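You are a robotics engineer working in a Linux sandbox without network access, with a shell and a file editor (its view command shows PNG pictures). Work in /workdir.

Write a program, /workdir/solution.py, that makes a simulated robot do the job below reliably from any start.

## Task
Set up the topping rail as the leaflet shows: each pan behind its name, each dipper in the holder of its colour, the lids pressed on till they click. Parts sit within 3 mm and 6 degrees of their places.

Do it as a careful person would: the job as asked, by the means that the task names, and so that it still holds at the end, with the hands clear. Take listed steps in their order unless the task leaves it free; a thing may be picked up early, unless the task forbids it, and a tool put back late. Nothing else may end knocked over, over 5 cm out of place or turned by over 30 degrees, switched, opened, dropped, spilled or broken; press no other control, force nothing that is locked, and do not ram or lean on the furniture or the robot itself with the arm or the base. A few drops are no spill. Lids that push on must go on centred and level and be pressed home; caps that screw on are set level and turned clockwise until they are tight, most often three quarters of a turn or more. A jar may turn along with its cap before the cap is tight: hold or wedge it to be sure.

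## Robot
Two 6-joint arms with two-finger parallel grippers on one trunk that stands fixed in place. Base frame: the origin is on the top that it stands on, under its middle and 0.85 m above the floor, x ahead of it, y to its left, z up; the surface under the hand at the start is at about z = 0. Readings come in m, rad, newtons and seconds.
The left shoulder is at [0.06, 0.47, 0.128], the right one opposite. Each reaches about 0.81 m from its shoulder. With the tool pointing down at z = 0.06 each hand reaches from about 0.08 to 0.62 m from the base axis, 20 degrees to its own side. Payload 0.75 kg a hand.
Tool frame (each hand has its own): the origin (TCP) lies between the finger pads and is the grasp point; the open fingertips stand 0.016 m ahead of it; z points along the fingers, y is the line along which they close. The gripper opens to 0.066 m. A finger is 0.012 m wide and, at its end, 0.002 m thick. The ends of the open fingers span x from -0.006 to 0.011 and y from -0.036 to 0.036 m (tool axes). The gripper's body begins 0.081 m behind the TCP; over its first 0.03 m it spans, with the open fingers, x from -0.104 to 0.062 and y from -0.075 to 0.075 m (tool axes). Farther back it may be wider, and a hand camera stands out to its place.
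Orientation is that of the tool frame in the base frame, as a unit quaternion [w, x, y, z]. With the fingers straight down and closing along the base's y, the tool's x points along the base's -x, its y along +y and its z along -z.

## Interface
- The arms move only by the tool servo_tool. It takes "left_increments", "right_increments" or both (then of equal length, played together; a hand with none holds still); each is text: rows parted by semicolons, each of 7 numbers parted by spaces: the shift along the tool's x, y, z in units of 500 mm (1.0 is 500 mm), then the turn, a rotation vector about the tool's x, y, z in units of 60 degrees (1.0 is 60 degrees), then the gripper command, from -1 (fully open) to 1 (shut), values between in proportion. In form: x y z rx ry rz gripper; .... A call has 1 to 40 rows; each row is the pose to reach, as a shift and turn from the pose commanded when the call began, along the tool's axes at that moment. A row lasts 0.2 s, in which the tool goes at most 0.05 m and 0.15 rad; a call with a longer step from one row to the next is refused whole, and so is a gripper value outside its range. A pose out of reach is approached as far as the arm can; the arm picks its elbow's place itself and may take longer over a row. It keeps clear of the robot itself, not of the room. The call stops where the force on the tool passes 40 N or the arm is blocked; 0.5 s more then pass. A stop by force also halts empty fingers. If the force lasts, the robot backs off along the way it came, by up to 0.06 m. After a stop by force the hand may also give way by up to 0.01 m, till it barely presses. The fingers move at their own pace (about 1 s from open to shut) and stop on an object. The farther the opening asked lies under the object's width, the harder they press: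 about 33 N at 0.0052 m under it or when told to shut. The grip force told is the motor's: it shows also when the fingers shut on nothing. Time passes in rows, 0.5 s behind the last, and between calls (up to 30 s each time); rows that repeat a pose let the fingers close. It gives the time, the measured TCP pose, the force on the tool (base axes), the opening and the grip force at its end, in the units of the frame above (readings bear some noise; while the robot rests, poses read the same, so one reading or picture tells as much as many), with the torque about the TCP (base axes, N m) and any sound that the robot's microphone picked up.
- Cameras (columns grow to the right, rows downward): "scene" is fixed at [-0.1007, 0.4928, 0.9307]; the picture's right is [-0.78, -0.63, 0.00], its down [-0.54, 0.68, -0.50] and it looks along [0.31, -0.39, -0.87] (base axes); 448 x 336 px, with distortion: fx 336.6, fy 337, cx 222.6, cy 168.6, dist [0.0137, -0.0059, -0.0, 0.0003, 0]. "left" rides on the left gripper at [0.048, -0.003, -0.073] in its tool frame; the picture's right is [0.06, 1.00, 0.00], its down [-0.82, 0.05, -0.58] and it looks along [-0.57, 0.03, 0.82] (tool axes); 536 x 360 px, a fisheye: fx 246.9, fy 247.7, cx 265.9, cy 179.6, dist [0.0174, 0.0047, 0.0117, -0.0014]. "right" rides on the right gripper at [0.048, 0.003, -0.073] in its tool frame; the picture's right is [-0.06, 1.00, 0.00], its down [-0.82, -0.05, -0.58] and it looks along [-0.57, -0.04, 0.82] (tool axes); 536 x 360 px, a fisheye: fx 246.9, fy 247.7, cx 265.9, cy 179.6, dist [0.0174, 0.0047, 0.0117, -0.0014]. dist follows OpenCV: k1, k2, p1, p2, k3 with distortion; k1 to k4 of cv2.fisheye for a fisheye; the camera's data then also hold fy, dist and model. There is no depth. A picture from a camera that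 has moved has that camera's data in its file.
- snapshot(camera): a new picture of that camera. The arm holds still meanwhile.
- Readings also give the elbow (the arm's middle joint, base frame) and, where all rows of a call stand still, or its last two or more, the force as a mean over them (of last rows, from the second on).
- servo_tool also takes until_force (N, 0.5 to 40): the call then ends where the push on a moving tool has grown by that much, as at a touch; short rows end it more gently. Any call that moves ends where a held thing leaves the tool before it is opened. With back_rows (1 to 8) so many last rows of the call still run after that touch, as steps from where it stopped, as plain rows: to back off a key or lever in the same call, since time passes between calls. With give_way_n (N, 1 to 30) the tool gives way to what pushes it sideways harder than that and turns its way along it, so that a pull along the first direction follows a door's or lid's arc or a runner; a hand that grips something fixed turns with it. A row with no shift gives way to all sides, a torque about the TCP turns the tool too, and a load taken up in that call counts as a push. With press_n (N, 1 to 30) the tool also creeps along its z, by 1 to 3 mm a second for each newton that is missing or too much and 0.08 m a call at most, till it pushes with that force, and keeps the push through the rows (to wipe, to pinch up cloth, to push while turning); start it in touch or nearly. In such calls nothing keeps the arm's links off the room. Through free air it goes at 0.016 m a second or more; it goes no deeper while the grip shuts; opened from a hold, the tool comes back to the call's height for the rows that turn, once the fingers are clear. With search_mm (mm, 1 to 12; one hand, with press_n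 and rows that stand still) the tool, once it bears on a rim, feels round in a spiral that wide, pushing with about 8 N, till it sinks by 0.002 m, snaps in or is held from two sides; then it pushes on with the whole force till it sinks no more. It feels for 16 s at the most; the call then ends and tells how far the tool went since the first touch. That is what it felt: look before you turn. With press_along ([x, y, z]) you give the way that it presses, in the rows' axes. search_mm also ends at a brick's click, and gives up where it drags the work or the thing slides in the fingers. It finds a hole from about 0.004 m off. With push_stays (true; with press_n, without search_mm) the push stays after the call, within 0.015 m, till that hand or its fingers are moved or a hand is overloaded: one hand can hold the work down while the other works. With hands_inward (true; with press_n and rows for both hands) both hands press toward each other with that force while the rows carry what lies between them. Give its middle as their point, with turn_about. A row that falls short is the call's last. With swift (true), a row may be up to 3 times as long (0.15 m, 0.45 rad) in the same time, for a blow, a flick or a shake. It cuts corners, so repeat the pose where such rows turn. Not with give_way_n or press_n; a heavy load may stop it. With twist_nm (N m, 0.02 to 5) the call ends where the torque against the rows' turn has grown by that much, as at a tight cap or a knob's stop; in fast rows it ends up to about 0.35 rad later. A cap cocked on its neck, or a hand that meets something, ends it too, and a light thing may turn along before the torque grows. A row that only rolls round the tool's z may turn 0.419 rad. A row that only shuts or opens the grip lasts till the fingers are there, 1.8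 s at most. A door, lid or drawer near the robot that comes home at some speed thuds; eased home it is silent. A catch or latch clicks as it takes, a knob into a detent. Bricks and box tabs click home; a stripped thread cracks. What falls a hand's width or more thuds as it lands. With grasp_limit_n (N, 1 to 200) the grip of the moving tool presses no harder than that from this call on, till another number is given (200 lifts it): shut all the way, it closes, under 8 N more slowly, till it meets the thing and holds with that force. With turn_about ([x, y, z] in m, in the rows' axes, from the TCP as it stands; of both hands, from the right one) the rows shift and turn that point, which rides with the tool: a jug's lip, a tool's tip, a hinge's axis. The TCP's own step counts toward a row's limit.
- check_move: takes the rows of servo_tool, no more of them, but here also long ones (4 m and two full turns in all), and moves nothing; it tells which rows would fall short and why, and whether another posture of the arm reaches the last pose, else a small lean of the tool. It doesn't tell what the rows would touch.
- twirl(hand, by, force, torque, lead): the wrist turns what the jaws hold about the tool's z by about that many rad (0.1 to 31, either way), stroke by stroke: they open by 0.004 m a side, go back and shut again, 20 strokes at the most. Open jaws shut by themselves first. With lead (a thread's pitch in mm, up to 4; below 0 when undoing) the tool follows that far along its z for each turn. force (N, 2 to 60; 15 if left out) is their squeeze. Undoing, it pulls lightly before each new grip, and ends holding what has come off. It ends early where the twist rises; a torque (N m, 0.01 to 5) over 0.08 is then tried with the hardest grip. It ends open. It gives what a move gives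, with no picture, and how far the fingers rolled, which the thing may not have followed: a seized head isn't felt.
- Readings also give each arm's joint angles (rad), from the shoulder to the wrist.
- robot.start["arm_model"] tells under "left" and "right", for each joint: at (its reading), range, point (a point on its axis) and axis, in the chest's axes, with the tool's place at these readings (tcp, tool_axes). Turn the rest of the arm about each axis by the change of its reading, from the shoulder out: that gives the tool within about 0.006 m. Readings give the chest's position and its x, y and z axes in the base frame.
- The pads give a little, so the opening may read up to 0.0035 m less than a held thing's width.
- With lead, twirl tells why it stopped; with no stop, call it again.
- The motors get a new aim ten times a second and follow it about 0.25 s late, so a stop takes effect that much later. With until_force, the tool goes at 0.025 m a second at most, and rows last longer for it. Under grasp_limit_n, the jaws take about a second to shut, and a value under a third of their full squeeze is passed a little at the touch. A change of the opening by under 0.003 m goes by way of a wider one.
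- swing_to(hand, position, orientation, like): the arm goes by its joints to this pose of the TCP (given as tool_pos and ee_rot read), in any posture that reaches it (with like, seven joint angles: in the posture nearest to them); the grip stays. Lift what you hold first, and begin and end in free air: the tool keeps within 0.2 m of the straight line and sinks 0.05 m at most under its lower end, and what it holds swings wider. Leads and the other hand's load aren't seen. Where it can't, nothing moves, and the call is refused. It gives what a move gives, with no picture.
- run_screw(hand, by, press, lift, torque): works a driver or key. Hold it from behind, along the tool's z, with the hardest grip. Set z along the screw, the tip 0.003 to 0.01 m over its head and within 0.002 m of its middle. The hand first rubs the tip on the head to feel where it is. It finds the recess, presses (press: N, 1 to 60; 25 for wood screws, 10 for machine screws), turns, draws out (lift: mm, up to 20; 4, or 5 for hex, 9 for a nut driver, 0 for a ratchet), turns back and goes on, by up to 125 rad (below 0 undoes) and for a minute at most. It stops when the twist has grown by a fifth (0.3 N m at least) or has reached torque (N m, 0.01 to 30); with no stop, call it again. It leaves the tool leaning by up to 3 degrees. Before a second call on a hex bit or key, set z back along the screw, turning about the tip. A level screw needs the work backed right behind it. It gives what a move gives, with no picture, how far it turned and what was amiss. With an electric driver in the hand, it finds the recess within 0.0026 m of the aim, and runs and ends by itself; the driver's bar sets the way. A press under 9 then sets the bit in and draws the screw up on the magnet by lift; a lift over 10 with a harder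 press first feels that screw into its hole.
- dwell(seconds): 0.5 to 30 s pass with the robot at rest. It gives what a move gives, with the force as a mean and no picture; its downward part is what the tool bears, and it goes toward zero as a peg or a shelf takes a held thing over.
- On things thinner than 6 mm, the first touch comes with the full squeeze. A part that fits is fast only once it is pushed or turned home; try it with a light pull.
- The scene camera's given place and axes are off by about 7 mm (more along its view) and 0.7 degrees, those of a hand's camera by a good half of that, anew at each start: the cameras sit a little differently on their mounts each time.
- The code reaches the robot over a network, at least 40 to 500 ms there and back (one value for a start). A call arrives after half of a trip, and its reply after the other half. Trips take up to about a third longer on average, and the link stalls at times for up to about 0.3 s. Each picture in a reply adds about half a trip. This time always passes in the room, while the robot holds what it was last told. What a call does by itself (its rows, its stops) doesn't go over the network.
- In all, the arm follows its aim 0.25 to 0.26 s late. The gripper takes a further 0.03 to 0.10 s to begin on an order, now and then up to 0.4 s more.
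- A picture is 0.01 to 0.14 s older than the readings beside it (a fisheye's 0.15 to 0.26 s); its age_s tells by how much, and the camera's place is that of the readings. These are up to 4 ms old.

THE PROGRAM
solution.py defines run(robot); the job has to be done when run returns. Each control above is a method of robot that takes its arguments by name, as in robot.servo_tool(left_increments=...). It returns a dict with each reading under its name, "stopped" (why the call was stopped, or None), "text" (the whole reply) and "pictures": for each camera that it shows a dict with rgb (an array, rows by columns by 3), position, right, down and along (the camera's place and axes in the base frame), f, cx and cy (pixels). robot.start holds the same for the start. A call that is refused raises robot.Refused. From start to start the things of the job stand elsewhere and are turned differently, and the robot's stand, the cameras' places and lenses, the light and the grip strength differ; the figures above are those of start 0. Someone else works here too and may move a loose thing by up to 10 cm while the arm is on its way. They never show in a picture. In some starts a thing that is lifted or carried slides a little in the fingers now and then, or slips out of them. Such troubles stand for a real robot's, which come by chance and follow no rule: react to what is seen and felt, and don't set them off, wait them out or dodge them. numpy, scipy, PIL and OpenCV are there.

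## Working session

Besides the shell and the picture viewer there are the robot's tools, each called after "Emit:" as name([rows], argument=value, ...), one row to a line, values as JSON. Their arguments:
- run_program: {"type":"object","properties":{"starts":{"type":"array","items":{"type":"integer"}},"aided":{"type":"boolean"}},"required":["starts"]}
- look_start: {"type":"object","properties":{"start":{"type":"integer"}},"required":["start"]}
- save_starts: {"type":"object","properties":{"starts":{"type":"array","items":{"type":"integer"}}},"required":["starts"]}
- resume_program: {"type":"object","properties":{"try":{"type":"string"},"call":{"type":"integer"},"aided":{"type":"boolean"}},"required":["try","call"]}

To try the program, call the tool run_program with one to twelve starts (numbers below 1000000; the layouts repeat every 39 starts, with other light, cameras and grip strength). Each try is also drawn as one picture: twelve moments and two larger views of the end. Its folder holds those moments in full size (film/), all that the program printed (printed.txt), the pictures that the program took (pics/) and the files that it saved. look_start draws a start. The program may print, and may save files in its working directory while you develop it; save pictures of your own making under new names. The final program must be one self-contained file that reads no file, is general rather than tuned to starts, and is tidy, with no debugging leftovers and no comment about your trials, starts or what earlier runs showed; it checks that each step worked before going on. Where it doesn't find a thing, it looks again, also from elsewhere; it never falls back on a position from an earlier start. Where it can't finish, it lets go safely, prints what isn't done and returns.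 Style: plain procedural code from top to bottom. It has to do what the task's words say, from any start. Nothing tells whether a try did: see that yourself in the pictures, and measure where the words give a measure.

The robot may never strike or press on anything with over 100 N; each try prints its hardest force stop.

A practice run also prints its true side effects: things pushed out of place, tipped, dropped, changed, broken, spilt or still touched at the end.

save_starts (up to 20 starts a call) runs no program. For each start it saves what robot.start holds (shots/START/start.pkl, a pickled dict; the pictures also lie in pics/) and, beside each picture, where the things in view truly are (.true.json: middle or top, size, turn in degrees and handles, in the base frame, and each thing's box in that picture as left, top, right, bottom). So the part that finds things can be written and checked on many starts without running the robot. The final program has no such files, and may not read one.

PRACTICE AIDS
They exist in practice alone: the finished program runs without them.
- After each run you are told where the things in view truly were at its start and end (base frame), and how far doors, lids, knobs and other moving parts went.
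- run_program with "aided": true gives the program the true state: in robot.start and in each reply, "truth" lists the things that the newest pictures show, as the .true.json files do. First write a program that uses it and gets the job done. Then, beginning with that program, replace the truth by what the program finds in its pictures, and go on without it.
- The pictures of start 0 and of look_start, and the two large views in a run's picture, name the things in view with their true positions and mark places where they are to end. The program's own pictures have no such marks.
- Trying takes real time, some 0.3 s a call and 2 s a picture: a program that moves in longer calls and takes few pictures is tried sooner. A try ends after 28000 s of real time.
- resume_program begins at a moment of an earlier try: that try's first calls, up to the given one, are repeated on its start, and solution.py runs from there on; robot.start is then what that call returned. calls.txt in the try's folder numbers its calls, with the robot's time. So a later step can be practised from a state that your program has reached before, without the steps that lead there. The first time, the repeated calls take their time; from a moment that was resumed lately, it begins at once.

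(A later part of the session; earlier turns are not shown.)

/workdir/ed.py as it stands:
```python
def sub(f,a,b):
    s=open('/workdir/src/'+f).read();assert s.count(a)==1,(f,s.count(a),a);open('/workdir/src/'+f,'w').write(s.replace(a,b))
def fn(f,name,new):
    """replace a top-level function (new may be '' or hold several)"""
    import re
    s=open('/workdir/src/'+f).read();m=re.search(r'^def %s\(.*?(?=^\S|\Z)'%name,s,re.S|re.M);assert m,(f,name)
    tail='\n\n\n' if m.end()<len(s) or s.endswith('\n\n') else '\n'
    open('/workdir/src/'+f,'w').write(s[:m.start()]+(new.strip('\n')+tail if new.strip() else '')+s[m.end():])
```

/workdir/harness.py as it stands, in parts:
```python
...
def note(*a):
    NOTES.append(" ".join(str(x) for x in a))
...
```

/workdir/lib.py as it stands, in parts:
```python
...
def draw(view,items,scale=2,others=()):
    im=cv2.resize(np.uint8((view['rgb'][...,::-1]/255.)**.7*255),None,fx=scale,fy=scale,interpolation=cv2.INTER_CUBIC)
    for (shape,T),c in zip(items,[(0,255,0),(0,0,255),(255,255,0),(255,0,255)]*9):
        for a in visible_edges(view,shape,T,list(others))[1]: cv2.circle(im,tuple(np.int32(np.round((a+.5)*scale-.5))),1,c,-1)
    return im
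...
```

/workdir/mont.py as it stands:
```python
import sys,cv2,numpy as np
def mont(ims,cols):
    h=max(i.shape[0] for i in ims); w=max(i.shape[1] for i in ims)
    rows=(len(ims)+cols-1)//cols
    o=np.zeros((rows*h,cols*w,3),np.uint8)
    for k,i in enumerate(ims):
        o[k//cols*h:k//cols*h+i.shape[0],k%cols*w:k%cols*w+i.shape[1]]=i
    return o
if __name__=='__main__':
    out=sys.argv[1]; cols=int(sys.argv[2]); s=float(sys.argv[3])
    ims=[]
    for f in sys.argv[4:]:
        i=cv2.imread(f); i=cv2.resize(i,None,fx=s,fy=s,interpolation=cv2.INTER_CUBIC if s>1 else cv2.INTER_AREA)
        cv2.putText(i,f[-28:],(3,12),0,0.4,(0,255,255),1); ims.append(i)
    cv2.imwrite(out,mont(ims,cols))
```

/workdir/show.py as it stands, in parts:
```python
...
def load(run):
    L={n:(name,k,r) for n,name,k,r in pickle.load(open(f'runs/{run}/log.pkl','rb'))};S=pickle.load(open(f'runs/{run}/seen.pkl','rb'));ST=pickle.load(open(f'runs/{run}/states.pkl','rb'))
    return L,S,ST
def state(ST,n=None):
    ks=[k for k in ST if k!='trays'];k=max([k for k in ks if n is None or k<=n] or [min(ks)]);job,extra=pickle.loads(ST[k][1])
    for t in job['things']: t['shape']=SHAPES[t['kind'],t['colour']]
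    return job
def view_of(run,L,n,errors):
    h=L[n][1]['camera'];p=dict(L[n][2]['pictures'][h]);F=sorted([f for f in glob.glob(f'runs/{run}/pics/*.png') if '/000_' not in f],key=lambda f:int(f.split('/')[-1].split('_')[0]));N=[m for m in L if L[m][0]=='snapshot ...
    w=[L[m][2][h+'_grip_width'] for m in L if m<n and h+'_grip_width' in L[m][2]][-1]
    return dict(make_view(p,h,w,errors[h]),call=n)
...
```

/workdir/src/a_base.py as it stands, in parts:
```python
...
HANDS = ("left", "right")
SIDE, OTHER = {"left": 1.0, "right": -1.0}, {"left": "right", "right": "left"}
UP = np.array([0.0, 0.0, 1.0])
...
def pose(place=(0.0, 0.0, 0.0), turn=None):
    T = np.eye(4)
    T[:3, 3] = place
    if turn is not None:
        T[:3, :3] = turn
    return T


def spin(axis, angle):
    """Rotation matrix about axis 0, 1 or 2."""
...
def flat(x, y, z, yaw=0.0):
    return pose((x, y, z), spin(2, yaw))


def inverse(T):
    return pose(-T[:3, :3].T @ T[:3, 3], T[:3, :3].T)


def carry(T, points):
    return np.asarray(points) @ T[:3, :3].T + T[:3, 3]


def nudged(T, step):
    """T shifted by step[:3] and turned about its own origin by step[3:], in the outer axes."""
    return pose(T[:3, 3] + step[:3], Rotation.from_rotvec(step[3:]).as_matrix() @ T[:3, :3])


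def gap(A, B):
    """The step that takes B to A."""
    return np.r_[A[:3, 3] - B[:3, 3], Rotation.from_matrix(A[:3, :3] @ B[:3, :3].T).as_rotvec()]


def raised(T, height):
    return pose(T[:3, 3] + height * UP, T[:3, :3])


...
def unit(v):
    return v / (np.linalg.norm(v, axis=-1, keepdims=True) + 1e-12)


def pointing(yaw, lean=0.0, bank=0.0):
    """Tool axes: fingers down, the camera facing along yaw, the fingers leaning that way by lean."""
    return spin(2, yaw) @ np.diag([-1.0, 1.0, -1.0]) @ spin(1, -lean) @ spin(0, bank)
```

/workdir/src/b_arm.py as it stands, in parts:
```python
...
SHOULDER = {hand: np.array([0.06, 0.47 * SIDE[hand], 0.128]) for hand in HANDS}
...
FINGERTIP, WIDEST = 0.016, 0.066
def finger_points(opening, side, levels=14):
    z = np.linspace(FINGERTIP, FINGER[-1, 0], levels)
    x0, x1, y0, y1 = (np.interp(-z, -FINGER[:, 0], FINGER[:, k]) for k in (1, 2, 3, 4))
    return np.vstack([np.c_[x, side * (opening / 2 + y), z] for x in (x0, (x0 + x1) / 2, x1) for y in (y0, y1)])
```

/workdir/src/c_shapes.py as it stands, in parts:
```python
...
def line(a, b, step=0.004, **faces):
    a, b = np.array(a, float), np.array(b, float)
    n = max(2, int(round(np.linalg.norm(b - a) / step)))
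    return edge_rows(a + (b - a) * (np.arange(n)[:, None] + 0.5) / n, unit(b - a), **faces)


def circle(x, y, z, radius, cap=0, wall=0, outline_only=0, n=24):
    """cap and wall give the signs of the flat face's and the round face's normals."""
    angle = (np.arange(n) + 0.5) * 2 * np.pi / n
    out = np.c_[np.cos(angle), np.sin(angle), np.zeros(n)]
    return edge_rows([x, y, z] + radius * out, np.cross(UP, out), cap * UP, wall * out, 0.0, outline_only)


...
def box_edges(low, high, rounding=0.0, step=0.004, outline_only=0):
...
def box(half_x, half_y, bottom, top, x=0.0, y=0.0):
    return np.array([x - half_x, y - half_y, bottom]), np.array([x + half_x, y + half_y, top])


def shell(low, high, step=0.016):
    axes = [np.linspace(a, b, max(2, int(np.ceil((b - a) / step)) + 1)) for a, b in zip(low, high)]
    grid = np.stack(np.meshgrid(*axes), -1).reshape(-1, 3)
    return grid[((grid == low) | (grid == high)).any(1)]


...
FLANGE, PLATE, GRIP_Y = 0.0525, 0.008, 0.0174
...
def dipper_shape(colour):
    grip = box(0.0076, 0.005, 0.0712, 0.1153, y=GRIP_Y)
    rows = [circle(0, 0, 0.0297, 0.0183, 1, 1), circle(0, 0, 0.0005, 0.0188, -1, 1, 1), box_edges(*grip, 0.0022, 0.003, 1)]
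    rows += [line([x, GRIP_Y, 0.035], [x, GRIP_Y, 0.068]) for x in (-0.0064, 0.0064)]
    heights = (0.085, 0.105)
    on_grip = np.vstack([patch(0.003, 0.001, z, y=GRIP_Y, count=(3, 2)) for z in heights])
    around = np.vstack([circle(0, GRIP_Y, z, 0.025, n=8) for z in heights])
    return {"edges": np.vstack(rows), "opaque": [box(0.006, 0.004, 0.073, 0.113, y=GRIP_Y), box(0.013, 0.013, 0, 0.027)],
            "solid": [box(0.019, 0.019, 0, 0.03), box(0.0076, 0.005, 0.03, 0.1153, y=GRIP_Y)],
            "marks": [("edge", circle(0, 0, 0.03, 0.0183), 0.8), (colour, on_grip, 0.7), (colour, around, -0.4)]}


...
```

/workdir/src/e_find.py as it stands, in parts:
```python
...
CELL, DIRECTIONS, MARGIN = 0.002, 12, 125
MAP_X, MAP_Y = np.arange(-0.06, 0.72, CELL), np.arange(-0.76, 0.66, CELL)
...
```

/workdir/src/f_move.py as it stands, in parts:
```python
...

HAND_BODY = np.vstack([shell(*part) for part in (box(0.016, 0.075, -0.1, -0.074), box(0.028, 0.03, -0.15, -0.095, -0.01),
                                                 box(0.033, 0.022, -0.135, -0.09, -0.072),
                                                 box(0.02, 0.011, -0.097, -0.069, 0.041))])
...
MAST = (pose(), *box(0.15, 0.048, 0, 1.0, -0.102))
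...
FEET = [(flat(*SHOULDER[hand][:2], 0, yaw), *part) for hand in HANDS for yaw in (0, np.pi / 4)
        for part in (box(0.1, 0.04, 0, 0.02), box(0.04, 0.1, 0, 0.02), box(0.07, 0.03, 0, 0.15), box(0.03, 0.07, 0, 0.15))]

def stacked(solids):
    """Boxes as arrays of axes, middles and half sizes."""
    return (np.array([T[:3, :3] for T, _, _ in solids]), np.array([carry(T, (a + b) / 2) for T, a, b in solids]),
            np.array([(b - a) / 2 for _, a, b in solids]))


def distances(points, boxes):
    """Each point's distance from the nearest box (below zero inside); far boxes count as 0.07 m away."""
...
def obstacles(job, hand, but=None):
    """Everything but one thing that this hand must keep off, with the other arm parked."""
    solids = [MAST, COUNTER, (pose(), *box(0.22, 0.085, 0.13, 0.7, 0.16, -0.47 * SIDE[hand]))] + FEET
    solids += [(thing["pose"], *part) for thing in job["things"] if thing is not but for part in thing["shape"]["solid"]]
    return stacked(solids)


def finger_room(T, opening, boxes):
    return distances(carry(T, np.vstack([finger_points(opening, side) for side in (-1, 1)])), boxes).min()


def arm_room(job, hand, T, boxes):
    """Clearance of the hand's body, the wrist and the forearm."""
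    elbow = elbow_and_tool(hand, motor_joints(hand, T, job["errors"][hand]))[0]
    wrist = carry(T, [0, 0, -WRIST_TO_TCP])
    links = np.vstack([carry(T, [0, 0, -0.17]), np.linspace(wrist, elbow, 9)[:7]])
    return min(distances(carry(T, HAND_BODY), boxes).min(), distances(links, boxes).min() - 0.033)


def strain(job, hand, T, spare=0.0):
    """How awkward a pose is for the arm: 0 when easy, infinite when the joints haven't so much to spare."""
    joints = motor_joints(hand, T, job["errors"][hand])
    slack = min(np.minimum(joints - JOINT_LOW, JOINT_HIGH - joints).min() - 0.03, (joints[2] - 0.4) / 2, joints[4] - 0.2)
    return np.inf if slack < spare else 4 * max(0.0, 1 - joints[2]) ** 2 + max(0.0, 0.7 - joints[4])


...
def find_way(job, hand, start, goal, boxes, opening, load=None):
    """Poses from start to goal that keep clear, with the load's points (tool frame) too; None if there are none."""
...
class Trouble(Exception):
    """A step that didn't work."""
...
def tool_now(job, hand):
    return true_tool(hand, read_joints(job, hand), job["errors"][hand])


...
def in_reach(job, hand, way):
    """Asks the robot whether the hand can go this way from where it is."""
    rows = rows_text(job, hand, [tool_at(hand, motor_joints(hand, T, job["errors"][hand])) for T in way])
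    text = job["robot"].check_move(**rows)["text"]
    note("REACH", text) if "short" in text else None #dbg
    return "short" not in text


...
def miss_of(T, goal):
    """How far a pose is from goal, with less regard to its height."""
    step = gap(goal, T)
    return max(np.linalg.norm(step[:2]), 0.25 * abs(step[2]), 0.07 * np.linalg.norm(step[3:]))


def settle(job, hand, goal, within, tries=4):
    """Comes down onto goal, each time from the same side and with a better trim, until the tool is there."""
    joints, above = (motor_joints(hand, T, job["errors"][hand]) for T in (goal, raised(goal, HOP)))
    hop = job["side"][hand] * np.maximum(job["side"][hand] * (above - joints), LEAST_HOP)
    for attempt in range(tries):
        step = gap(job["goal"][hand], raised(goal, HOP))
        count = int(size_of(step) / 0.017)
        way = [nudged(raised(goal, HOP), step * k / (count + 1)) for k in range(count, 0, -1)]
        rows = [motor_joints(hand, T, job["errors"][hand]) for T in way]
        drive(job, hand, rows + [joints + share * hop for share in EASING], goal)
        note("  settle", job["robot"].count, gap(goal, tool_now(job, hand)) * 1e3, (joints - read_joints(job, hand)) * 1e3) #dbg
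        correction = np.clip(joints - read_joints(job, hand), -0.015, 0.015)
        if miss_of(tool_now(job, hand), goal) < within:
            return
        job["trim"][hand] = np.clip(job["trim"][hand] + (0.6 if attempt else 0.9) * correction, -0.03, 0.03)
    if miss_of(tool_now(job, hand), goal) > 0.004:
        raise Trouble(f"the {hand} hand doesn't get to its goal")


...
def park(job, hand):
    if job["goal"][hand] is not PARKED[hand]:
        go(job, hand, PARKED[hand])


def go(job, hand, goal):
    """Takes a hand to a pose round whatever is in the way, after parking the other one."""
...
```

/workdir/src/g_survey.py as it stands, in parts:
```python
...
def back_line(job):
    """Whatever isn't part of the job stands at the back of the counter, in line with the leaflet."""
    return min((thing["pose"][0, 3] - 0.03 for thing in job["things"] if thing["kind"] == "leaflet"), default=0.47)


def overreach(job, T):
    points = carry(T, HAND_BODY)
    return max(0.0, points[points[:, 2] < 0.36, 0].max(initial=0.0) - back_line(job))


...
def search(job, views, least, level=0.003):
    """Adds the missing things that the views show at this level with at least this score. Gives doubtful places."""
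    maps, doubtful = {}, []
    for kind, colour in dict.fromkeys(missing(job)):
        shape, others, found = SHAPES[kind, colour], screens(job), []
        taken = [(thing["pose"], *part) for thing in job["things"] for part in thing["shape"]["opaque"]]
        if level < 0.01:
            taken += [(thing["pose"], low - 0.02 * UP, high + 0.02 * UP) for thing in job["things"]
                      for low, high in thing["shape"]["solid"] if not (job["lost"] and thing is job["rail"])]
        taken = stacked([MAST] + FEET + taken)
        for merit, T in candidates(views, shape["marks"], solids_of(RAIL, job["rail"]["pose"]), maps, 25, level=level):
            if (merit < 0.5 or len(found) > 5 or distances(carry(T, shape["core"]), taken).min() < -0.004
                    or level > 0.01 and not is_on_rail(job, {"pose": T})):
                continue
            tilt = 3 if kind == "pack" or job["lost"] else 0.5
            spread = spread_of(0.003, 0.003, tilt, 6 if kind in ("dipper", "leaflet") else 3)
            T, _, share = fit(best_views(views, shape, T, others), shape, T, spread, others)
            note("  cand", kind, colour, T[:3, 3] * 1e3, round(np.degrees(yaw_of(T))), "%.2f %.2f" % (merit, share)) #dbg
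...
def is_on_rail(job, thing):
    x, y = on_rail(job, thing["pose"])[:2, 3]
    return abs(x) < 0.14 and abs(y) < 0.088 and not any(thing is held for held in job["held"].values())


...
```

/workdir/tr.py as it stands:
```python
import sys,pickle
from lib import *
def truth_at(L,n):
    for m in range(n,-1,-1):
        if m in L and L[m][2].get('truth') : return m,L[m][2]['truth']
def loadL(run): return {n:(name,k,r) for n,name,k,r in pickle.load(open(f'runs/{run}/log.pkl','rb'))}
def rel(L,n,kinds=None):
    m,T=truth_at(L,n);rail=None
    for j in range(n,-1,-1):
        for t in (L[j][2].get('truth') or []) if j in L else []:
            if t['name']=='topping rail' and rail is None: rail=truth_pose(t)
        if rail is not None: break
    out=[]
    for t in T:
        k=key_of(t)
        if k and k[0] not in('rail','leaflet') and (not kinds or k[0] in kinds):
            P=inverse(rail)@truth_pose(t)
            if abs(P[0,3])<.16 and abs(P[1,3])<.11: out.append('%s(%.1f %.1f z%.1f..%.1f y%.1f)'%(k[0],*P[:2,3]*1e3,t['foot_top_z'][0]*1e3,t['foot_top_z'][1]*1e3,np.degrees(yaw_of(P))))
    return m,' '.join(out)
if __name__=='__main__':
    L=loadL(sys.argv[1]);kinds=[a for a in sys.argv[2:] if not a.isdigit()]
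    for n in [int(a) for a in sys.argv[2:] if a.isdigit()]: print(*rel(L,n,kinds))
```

View /workdir/v/a.png

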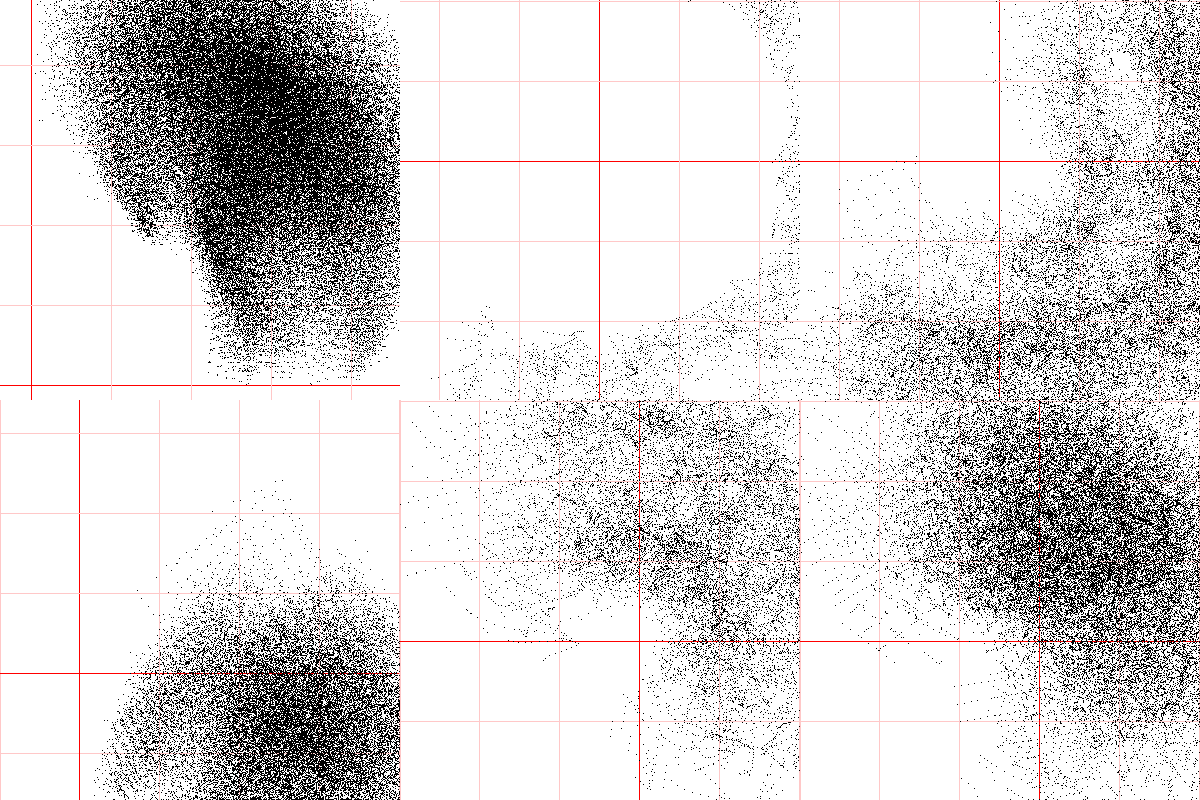

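```bash
cd /workdir && export OMP_NUM_THREADS=1 OPENBLAS_NUM_THREADS=1 && cat > body4.py <<'E'
from lib import *
from scipy.optimize import least_squares
np.set_printoptions(precision=0)
B=pickle.load(open('body2.pkl','rb'))
def sc(ax,x,y,c,x0,y0,s=2500):
    for a,b,k in zip(x,y,c): cv2.circle(ax,(int((a-x0)*s),399-int((b-y0)*s)),2,tuple(int(v) for v in cv2.applyColorMap(np.uint8([[np.clip(k,0,1)*255]]),cv2.COLORMAP_JET)[0,0]),-1)
    for g in np.arange(-.5,.5,.05):
        col=(0,0,0) if abs(g)<1e-6 else (200,200,200)
        cv2.line(ax,(int((g-x0)*s),0),(int((g-x0)*s),400),col,1);cv2.line(ax,(0,399-int((g-y0)*s)),(400,399-int((g-y0)*s)),col,1)
    return ax
new=lambda:np.full((400,400,3),255,np.uint8)
S=[b for b in B if b[0]<2];ims=[]
for d in (0.0,-.06,-.1):
    p=np.array([(carry(b[2],[0,0,d])-np.r_[SHOULDER[b[1]][:2],0])*[1,SIDE[b[1]],1] for b in S])
    rad=np.array([np.r_[unit((b[2][:3,3]-SHOULDER[b[1]])[:2]),0] for b in S]);yy=np.array([abs(b[2][:3,1]@r) for b,r in zip(S,rad)])
    ims.append(sc(new(),np.hypot(p[:,0],p[:,1]),p[:,2],yy,0.04,0.0,1600))
S=[b for b in B if b[0]>=2]
for d in (0.0,-.1,-.2):
    p=np.array([carry(b[2],[0,0,d])*[1,SIDE[b[1]],1] for b in S]);ims.append(sc(new(),p[:,0],p[:,1],(p[:,2]+d)/.16,-.12,-.08,1500))
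cv2.imwrite('v/a.png',mont(ims,3))
E
python3 body4.py; python3 - <<'E'
import cv2,pickle,glob,numpy as np
from show import *
run='017_start46';L,S,ST=load(run);job=state(ST);ims=[]
for n in L:
    if L[n][0]=='snapshot' and n<84:
        p=list(L[n][2]['pictures'].values())[0];d=np.array([0,0,.03])-p['position']
        if d@p['along']/np.linalg.norm(d)>.9 and np.linalg.norm(d)<.5:
            v=view_of(run,L,n,job['errors']);ims.append(draw(v,[({'edges':box_edges(MAST[1],np.minimum(MAST[2],[1,1,.3]),0,.01)*np.r_[np.ones(6),np.zeros(8)],'opaque':[]},pose())],1))
print(len(ims));cv2.imwrite('v/b.png',mont(ims[:4],2))
E
```

```text
5
```

View /workdir/v/a.png

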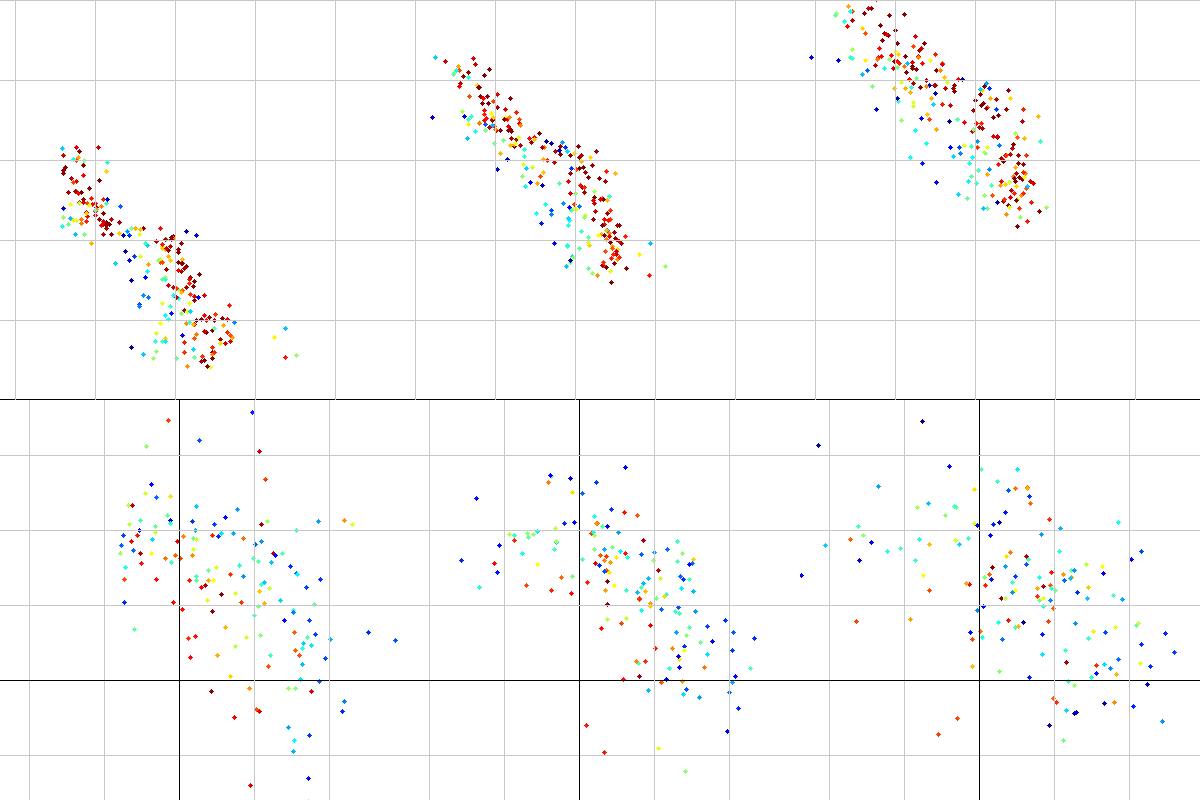

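View /workdir/v/b.png

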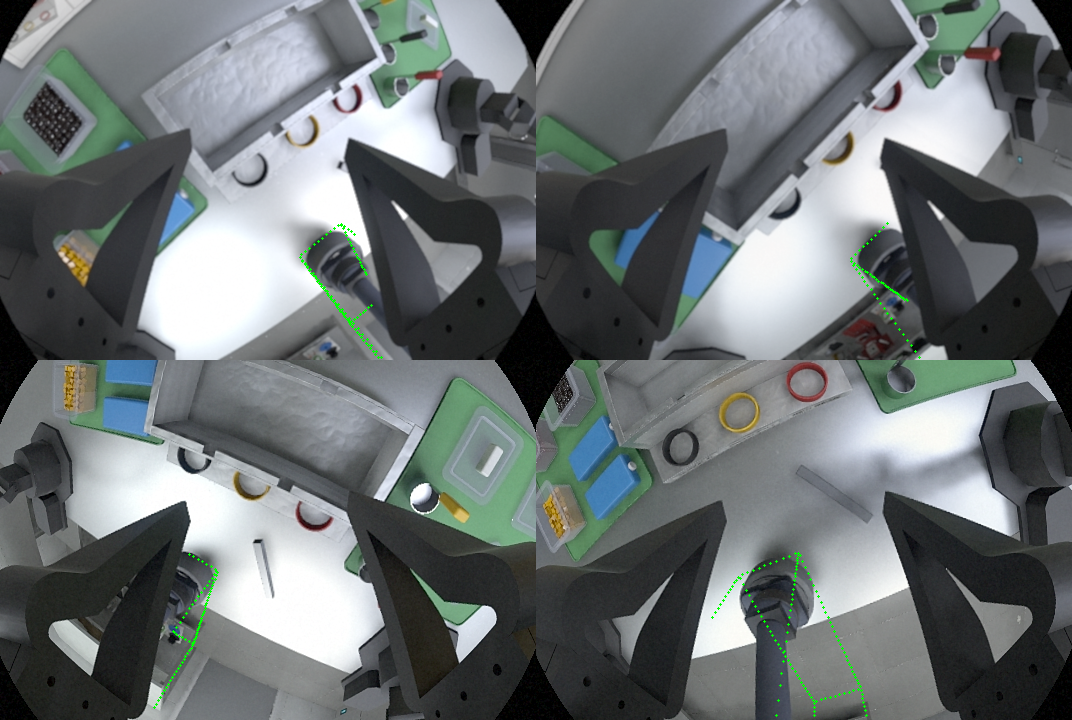

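```bash
cd /workdir && export OMP_NUM_THREADS=1 OPENBLAS_NUM_THREADS=1 && cat > body5.py <<'E'
from lib import *
from scipy.optimize import least_squares
np.set_printoptions(precision=0)
B=pickle.load(open('body2.pkl','rb'));S=[b for b in B if b[0]<2]
F=np.vstack([finger_points(.066,s) for s in(-1,1)])
bear=np.array([np.degrees(-SIDE[b[1]]*np.arctan2(*(b[2][:3,3]-SHOULDER[b[1]])[1::-1])) for b in S])
def rz(b,pts):
    p=carry(b[2],pts)-np.r_[SHOULDER[b[1]][:2],0];return np.hypot(p[:,0],p[:,1]),p[:,2]
Z=np.array([-.02,.03,.06,.09,.12,.15,.2,.3])
for name,pts in (('hand+fingers',np.vstack([HAND_BODY,F])),('fingers',F),('no d405',np.vstack([HAND_BODY[HAND_BODY[:,0]>-.039],F])),('rail+fingers',np.vstack([HAND_BODY[abs(HAND_BODY[:,0])<.02],F]))):
    D=[rz(b,pts) for b in S];res=lambda p:np.array([(r-np.interp(z,Z,p)).min() for r,z in D])
    o=least_squares(lambda p:np.r_[res(p),.01*np.diff(p)],np.r_[.12,.12,.11,.1,.08,.06,.05,.03],loss='soft_l1',f_scale=.005);e=res(o.x)
    print(name,o.x*1e3,np.percentile(e,[0,10,30,50,70,90,100])*1e3,'by bearing',[round(1e3*np.median(e[(bear>a)&(bear<=a+20)])) for a in range(-50,120,20)])
    if name=='fingers': print([ (round(bear[i]),round(e[i]*1e3)) for i in np.argsort(-e)[:8]])
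t=[t for t in data.load_true(28)] if hasattr(data,'load_true') else None
E
python3 body5.py; python3 - <<'E'
from tr import *
L=loadL('017_start67')
for t in L[max(n for n in L if L[n][2].get('truth') and any(abs(t['centre'][1]+.345)<.01 for t in L[n][2]['truth']))][2]['truth']: print(t['name'],t['centre'],t['yaw'])
E
```

```text
hand+fingers [ 62.  62. 116. 107. -91.  49. -80.  42.] [-37. -12.  -4.   1.   4.   9.  21.] by bearing [5, 1, 0, 2, -1, -6, -4, 2, 3]
fingers [ 106.  112.  114.  109. -244.   48.   22.   44.] [-40. -12.  -3.   0.   3.   9.  52.] by bearing [4, 0, 0, 0, 0, -5, -3, 0, 1]
[(-35, 52), (87, 50), (26, 49), (81, 40), (-1, 31), (44, 28), (-25, 22), (49, 21)]
no d405 [ 109.  112.  113.  109. -241.   51.  -44.   37.] [-39. -13.  -5.   1.   3.   9.  52.] by bearing [5, -1, 0, 1, 1, -5, -3, 0, 2]
rail+fingers [ 107.  112.  113.  109. -243.   48.    9.   23.] [-40. -11.  -4.   0.   3.   9.  52.] by bearing [5, 0, 0, 0, 1, -7, -2, 0, 2]
topping rail [0.266, -0.049, 0.043] -21.0
tapioca pan [0.399, 0.196, 0.033] -82.0
dipper [0.219, -0.312, 0.064] -86.0
mango jelly pan [0.231, 0.32, 0.033] -86.0
dipper [0.281, -0.308, 0.064] -87.0
red bean pan [0.387, 0.325, 0.033] -83.0
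dipper [0.157, -0.316, 0.064] -87.0
ice pack [0.22, -0.002, 0.017] -21.0
support bar [0.234, -0.007, 0.078] 160.0
ice pack [0.335, -0.047, 0.017] -20.0
support bar [0.066, -0.345, 0.007] -95.0
pan lid [0.368, -0.356, 0.02] -87.0
pan lid [0.376, -0.478, 0.02] -87.0
pan lid [0.236, -0.48, 0.02] 41.0
right topping tray [0.283, -0.411, 0.005] -87.0
left topping tray [0.313, 0.258, 0.005] -84.0
```

```bash
cd /workdir && cp -r src src_v3 && python3 - <<'E'
from ed import *
# hand body, mast, guards
s=open('src/f_move.py').read()
a=s.index('HAND_BODY =');b=s.index('def stacked')
s=s[:a]+'''HAND_BODY = np.vstack([shell(*part) for part in (box(0.032, 0.076, -0.108, -0.078, 0.002), box(0.028, 0.03, -0.15, -0.11, -0.01),
                                                 box(0.032, 0.024, -0.135, -0.083, -0.073),
                                                 box(0.014, 0.012, -0.097, -0.069, 0.048))])
PARKED = {hand: pose((0.27, 0.47 * SIDE[hand], 0.27), pointing(0)) for hand in HANDS}
COUNTER = (pose(), *box(2, 2, -1, 0))


def column(x, y, radius, top):
    return [(flat(x, y, 0, yaw), *box(radius, 0.414 * radius, 0, top)) for yaw in np.arange(4) * np.pi / 4]


# The robot's own mast and feet, and the room about the feet out of which it keeps its hands.
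BODY = (column(0, 0, 0.046, 0.06) + [(pose(), *box(0.14, 0.03, 0, 1.0, -0.112))]
        + [part for hand in HANDS for size in ((0.1, 0.02), (0.06, 0.15)) for part in column(*SHOULDER[hand][:2], *size)])
GUARDS = [part for hand in HANDS for part in column(*SHOULDER[hand][:2], 0.111, 0.095)]


'''+s[b:]
s=s.replace('solids = [MAST, COUNTER, (pose(), *box(0.22, 0.085, 0.13, 0.7, 0.16, -0.47 * SIDE[hand]))] + FEET','solids = [COUNTER, (pose(), *box(0.22, 0.085, 0.13, 0.7, 0.16, -0.47 * SIDE[hand]))] + BODY + GUARDS')
open('src/f_move.py','w').write(s)
sub('g_survey.py','stacked([MAST] + FEET + taken)','stacked(BODY + taken)')
sub('c_shapes.py','"solid": [box(0.019, 0.019, 0, 0.03), box(0.0076, 0.005, 0.03, 0.1153, y=GRIP_Y)]','"solid": [box(0.019, 0.019, 0, 0.03), box(0.0095, 0.008, 0.03, 0.1153, y=GRIP_Y)]')
sub('f_move.py','''        if miss_of(tool_now(job, hand), goal) < within:
            return
''','''        if job["reading"][hand + "_force"][2] > 11 and gap(tool_now(job, hand), goal)[2] > 0.0035:
            raise Trouble(f"the {hand} hand bears on something")
        if miss_of(tool_now(job, hand), goal) < within:
            return
''')
E
cat > src/h_plan.py <<'E'


# ---------------------------------------------------------------- planning
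# For each kind: where it may be gripped (point, yaw, width) and how far past that point the fingertips go; the fingers'
# leans and banks (degrees); how much wider they are before and after (a pan is held from inside, so narrower); the
# turns that leave it the same; where it waits over its place (in the rail's axes); how high over it it is lined up,
# and how closely; and from what height it may be let go, as its seat then guides it.

ACROSS_X, ACROSS_Y = (np.pi / 2, -np.pi / 2), (0.0, np.pi)
HANDLING = {
    "pack": {"grips": [((x, 0, 0.01), yaw, 0.0536) for x in (-0.035, 0.035) for yaw in ACROSS_Y], "depth": 0.0,
             "leans": (0, 8, 16, 24, 32), "banks": (0, 8, 16), "open": 0.012, "loose": 0.005, "turns": (0.0,),
             "wait": (0, 0, 0.098), "near": 0.002, "within": 0.0008, "drop": 0.005},
    "bar": {"grips": [((0, y, 0.004), yaw, 0.014) for y in (-0.04, -0.024, -0.012, 0, 0.012, 0.024, 0.04) for yaw in ACROSS_X],
            "depth": 0.0, "leans": (0, 12, 24, 36), "banks": (0, 10, 18, 26, 34), "open": 0.014, "loose": 0.01,
            "turns": ACROSS_Y, "wait": (0, 0, 0.036), "near": 0.019, "within": 0.0005, "drop": 0.009},
    "pan": {"grips": [((0, 0, FLANGE), yaw, 0.051) for yaw in ACROSS_X], "depth": 0.0135,
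            "leans": (0, 10, 20, 30), "banks": (0,), "open": -0.013, "loose": -0.013, "turns": ACROSS_Y,
            "wait": (0, 0, 0.072), "near": 0.012, "within": 0.0007, "drop": 0.005},
    "lid": {"grips": [((0, 0, 0.012), yaw, 0.0128) for yaw in ACROSS_X] + [((0, 0, 0.012), yaw, 0.0386) for yaw in ACROSS_Y],
            "depth": 0.0, "leans": (0, 12, 24, 36), "banks": (0, 8, 16), "open": 0.018, "loose": 0.012,
            "turns": ACROSS_Y, "wait": (0, 0, 0.05), "near": 0.013, "within": 0.0007},
    "dipper": {"grips": [((0, GRIP_Y, 0.104), yaw, 0.0152) for yaw in ACROSS_X]
               + [((0, GRIP_Y, 0.104), yaw, 0.01) for yaw in ACROSS_Y], "depth": 0.012,
               "leans": (0, 15, 30, 45, 60), "banks": (0,), "open": 0.018, "loose": 0.014, "turns": (0.0,),
               "wait": (0, -0.012, 0.032), "near": 0.016, "within": 0.0007, "drop": 0.006}}
LOOK_HEIGHT, TRAY = 0.055, 0.006


def both_ways(degrees):
    return np.radians(sorted({sign * angle for angle in degrees for sign in (-1, 1)}, key=abs))


def grips_of(job, kind):
    """The ways to hold a thing: the hand, the tool's pose in the thing's frame, the width gripped and a cost."""
    rules = HANDLING[kind]
    for (point, yaw, width), lean, hand in product(rules["grips"], both_ways(rules["leans"]), HANDS):
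        tool = pose(point + 0.006 * abs(np.sin(lean)) * UP, pointing(yaw, lean)) @ pose((-0.0025, 0, rules["depth"] - FINGERTIP))
        name, ahead = (kind, hand, point, yaw, lean), point[0] * np.cos(yaw) + point[1] * np.sin(yaw)
        cost = (3 if lean > 0 else 1.5) * lean ** 2 + job["failures"].get(name, 0)
        cost += {"bar": 600 * (ahead + 0.005) ** 2, "pack": 0.5 * (ahead < 0)}.get(kind, 0)
        yield {"name": name, "hand": hand, "tool": tool, "width": width, "cost": cost}


def banked(grip, bank):
    """The tool's pose for taking a thing with the fingers tipped sideways; it turns to suit them as they shut."""
    tips = pose((0, 0, FINGERTIP - 0.005))
    return raised(grip["tool"] @ tips @ pose(turn=spin(0, bank)) @ inverse(tips), 0.2 * grip["width"] * abs(np.sin(bank)))


def release_pose(kind, seat, tool, opening, boxes):
    """The tool's pose for letting a thing go. An ice pack is too deep for the fingers: its far end is set down first."""
    if kind != "pack":
        return seat @ tool
    away = np.array([-np.sign(carry(tool, [0, 0, FINGERTIP])[0]), 0, 0])
    edge, recoil = away * 0.0505 + 0.004 * UP, 0.0006 if tool[:3, 0] @ away > 0 else 0.0024
    for angle in np.radians(np.arange(0, 26, 0.5)):
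        turn = Rotation.from_rotvec(angle * np.cross(UP, away)).as_matrix()
        T = seat @ pose(edge + recoil * away, turn) @ pose(-edge) @ tool
        if finger_room(T, opening, boxes) > 0.001:
            break
    return T


def waiting_pose(job, kind, T):
    return pose(T[:3, 3] + job["rail"]["pose"][:3, :3] @ HANDLING[kind]["wait"], T[:3, :3])


def awkwardness(job, hand, low, high, opening, boxes, least, spare=0.1):
    """The cost of working between two poses; infinite where the fingers have less room than least."""
    cost, arm, fingers = max(strain(job, hand, T, spare) for T in (low, high)), 1.0, 1.0
    for share in (0, 0.3, 0.6, 1) if cost < np.inf else ():
        T = nudged(low, share * gap(high, low))
        arm, fingers = min(arm, arm_room(job, hand, T, boxes)), min(fingers, finger_room(T, opening, boxes))
        if arm < 0.002 + least or fingers < least:
            return np.inf
    return cost + 60 * max(0.0, 0.018 - arm) + 150 * max(0.0, least + 0.003 - fingers) + 10 * overreach(job, low)


def open_for(kind, grip):
    return min(WIDEST, grip["width"] + HANDLING[kind]["open"])


def loose_for(kind, grip):
    return grip["width"] + HANDLING[kind]["loose"]


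def cost_at(job, kind, grip, T, boxes):
    """The cost of taking a thing or setting it down with the tool at T."""
    return awkwardness(job, grip["hand"], T, raised(T, LOOK_HEIGHT), open_for(kind, grip), boxes[grip["hand"]], 0.0015)


def takings(job, thing, grips):
    """For each grip, the cost of taking the thing with it, and the best bank for that."""
    kind, boxes, found = thing["kind"], {hand: obstacles(job, hand, thing) for hand in HANDS}, []
    for grip in grips:
        best = (np.inf, 0.0)
        for bank in both_ways(HANDLING[kind]["banks"]):
            if 2.5 * abs(bank) < best[0]:
                best = min(best, (2.5 * abs(bank) + cost_at(job, kind, grip, thing["pose"] @ banked(grip, bank), boxes), bank))
        found.append(best)
    return np.array(found).T


def costs_on_rail(job, kind, place, grips, but):
    """For each grip (rows) and each turn of the thing (columns), the cost of setting it into a place."""
    boxes, turns = {hand: obstacles(job, hand, but) for hand in HANDS}, HANDLING[kind]["turns"]
    costs = np.full((len(grips), len(turns)), np.inf)
    for (i, grip), (j, turn) in product(enumerate(grips), enumerate(turns)):
        hand, opening = grip["hand"], loose_for(kind, grip)
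        seat = job["rail"]["pose"] @ place @ flat(0, 0, 0, turn)
        if kind == "pack" or strain(job, hand, seat @ grip["tool"]) < np.inf:
            T = release_pose(kind, seat, grip["tool"], opening, boxes[hand])
            costs[i, j] = (awkwardness(job, hand, T, waiting_pose(job, kind, T), opening, boxes[hand], 0.0009)
                           + 20 * (T - seat @ grip["tool"])[2, 3] + grip["cost"])
    return costs


def free_spots(job, thing):
    """Some level, free poses for a thing on the counter or on a tray, those nearest to both shoulders first."""
    hull, found = thing["shape"]["hull"], []
    boxes = stacked(BODY + [(other["pose"], *part) for other in job["things"] if other is not thing
                            for part in other["shape"]["solid"]])
    foot = hull[hull[:, 2] == 0]
    foot = foot + 0.014 * unit(foot)
    places = product(np.arange(0.11, back_line(job) - 0.04, 0.025), np.arange(-0.45, 0.46, 0.03))
    for (x, y), yaw in product(sorted(places, key=lambda place: np.hypot(place[0] - 0.06, 0.47 + abs(place[1]))),
                               np.radians(np.arange(0, 360, 30))):
        cells = np.round((carry(flat(x, y, 0, yaw), foot)[:, :2] - [MAP_X[0], MAP_Y[0]]) / CELL).astype(int)
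        green = job["trays"][tuple(cells.T + MARGIN)]
        T = flat(x, y, TRAY * green[0], yaw)
        if np.all(green == green[0]) and distances(carry(T, hull), boxes).min() > 0.022:
            found.append(T)
    return [found[k] for k in np.unique((np.linspace(0, 1, 260) ** 2 * (len(found) - 1)).astype(int))] if found else []


def relays(job, thing, grips, taking, setting):
    """Ways to bring a thing to a spot from which it can be taken on to its place: cost, grip's number and spot."""
    kind, boxes = thing["kind"], {hand: obstacles(job, hand, thing) for hand in HANDS}
    taking = taking + [grip["cost"] for grip in grips]
    first, last = ([k for k in np.argsort(costs)[:10] if costs[k] < np.inf] for costs in (taking, setting))
    best = dict.fromkeys(first, (np.inf, None))
    for spot in free_spots(job, thing) if first and last else ():
        fetch = np.inf
        for k in last:
            if setting[k] < fetch:
                fetch = min(fetch, setting[k] + cost_at(job, kind, grips[k], spot @ grips[k]["tool"], boxes))
        for k in first:
            if taking[k] + fetch < best[k][0]:
                cost = taking[k] + fetch + cost_at(job, kind, grips[k], spot @ grips[k]["tool"], boxes)
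                best[k] = min(best[k], (cost, spot), key=lambda entry: entry[0])
    return [(cost, k, spot) for k, (cost, spot) in best.items() if cost < np.inf]


def moves(job, things, places):
    """Moves for like things, the best first: thing, grip, bank, and a place on the rail or else a spot beside it."""
    things = [thing for thing in things if is_on_rail(job, thing)][:1] or things
    kind, only = things[0]["kind"], things[0] if len(things) == 1 else None
    grips = list(grips_of(job, kind))
    taking, banks = np.array([takings(job, thing, grips) for thing in things]).swapaxes(0, 1)
    setting = np.array([costs_on_rail(job, kind, place["pose"], grips, only) for place in places])
    direct = taking[:, None, :, None] + setting[None]
    best = direct.min((2, 3))
    foreign = [[thing["colour"] != place["colour"] for place in places] for thing in things]
    pairs = zip(*linear_sum_assignment(np.minimum(best, 6) + 100 * np.array(foreign)))
    note("plan", kind, best.ravel()) #dbg
    for i, j in sorted(pairs, key=lambda pair: min(best[pair], 6 + taking[pair[0]].min(), 20)):
        options = [(cost, k, places[j], places[j]["pose"] @ flat(0, 0, 0, HANDLING[kind]["turns"][turn]))
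                   for (k, turn), cost in np.ndenumerate(direct[i, j]) if cost < np.inf]
        options = sorted(options, key=lambda option: option[0])[:10]
        while options and options[0][0] < 2.5:
            _, k, place, T = options.pop(0)
            yield things[i], grips[k], banks[i, k], place, T
        options += [(cost + 0.8, k, None, spot) for cost, k, spot in relays(job, things[i], grips, taking[i], setting[j].min(1))]
        note("relay", np.array([option[0] for option in options]), [option[2] is None for option in options].count(True)) #dbg
        for _, k, place, T in sorted(options, key=lambda option: option[0]):
            yield things[i], grips[k], banks[i, k], place, T


def plan_move(job, things, places):
    """The best move for which there are free ways, within the arm's reach, to the thing and on with it."""
    for thing, grip, bank, place, T in moves(job, things, places):
        kind, hand, tool = thing["kind"], grip["hand"], grip["tool"]
        boxes, first, last = obstacles(job, hand, thing), thing["pose"] @ banked(grip, bank), T @ tool
        start, goal = raised(first, LOOK_HEIGHT), raised(last, LOOK_HEIGHT)
        if place:
            last = release_pose(kind, job["rail"]["pose"] @ T, tool, loose_for(kind, grip), boxes)
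            goal = waiting_pose(job, kind, last)
        park(job, OTHER[hand])
        there = find_way(job, hand, job["goal"][hand], start, obstacles(job, hand), open_for(kind, grip))
        onward = there and find_way(job, hand, start, goal, boxes, grip["width"], carry(inverse(tool), thing["shape"]["hull"]))
        if onward and in_reach(job, hand, there[::1 + len(there) // 16] + [start, raised(first, -0.006), start]
                               + onward[::1 + len(onward) // 16] + [goal, raised(last, -0.006)], open_for(kind, grip)):
            return thing, grip, bank, place, T
    raise Trouble(f"no hand can bring the {things[0]['kind']} to its place")
E
cat plantest.py
```

```text
from lib import *
import json,lib
lib.VERB=False
WAYS=[]
lib.note=lambda *a:WAYS.append('%.2f'%a[3]) if a[0]=='way' else None
lib.in_reach=lambda *a:True
lib.park=lambda job,h:job['goal'].__setitem__(h,PARKED[h])
def layout(n):
    things=[];trays=np.zeros((len(MAP_X)+2*MARGIN,len(MAP_Y)+2*MARGIN),bool)
    X,Y=np.meshgrid(MAP_X,MAP_Y,indexing='ij')
    for f in glob.glob(f'shots/{n}/pics/*.true.json'):
        for t in json.load(open(f))['things']:
            k=key_of(t)
            if 'topping tray' in t['name']:
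                P=carry(inverse(flat(*t['centre'],np.radians(t['yaw']))),np.stack([X,Y,0*X],-1))
                trays[MARGIN:-MARGIN,MARGIN:-MARGIN]|=(abs(P[...,0])<.135)&(abs(P[...,1])<.155)
            if k is None: continue
            T=truth_pose(t)
            if k[0]=='dipper': k=('dipper',list(SLOT_X)[(n+sum(o['kind']=='dipper' for o in things))%3])
            if all(np.linalg.norm(T[:2,3]-o['pose'][:2,3])>.005 for o in things): things.append(new_thing(*k,T))
    job={'errors':{h:np.zeros(17) for h in HANDS},'things':things,'held':{h:None for h in HANDS},'trays':trays,'failures':{},'goal':dict(PARKED)}
    job['rail']=[t for t in things if t['kind']=='rail'][0]
    if not any(t['kind']=='leaflet' for t in things):
        x=max([.53]+[carry(t['pose'],t['shape']['hull'])[:,0].max()+.03 for t in things if -.15<t['pose'][1,3]<.28])
        things.append(new_thing('leaflet',None,flat(x,.07,0,-np.pi/2)))
    return job
def play_through(job):
    out=[]
    for kind in PLACES:
        todo=[t for t in job['things'] if t['kind']==kind];places=[{'colour':c,'pose':T} for c,T in PLACES[kind]]
        s=kind+':'
        for _ in range(7):
            if not todo: break
            try: t,g,place,T=plan_move(job,todo,places)
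            except Trouble as e: s+=' FAIL';break
            h=g['hand'];boxes=obstacles(job,h,t)
            if place: T=job['rail']['pose']@T;b=waiting_pose(job,kind,release_pose(kind,T,g['tool'],loose_for(kind,g),boxes))
            else: b=raised(T@g['tool'],LOOK_HEIGHT)
            job['goal'][h]=b;t['pose']=T
            w3=find_way(job,h,b,PARKED[h],obstacles(job,h),loose_for(kind,g))
            s+=' %s%d'%(h[0],round(np.degrees(np.arccos(-g['tool'][2,2]))))+(' NOWAY' if w3 is None else '')
            if place: todo=[o for o in todo if o is not t];places=[p for p in places if p is not place]
            else: s+='>(%d,%d)'%(T[0,3]*100,T[1,3]*100)
        out.append(s+(' LOOP' if todo and 'FAIL' not in s else ''))
    return ' | '.join(out)
if __name__=='__main__':
  for n in eval(sys.argv[1]):
    job=layout(n);t0=time.time();print(n,play_through(job),'%.0fs'%(time.time()-t0),len(job['failures']),WAYS[:4],flush=True);WAYS.clear()
```

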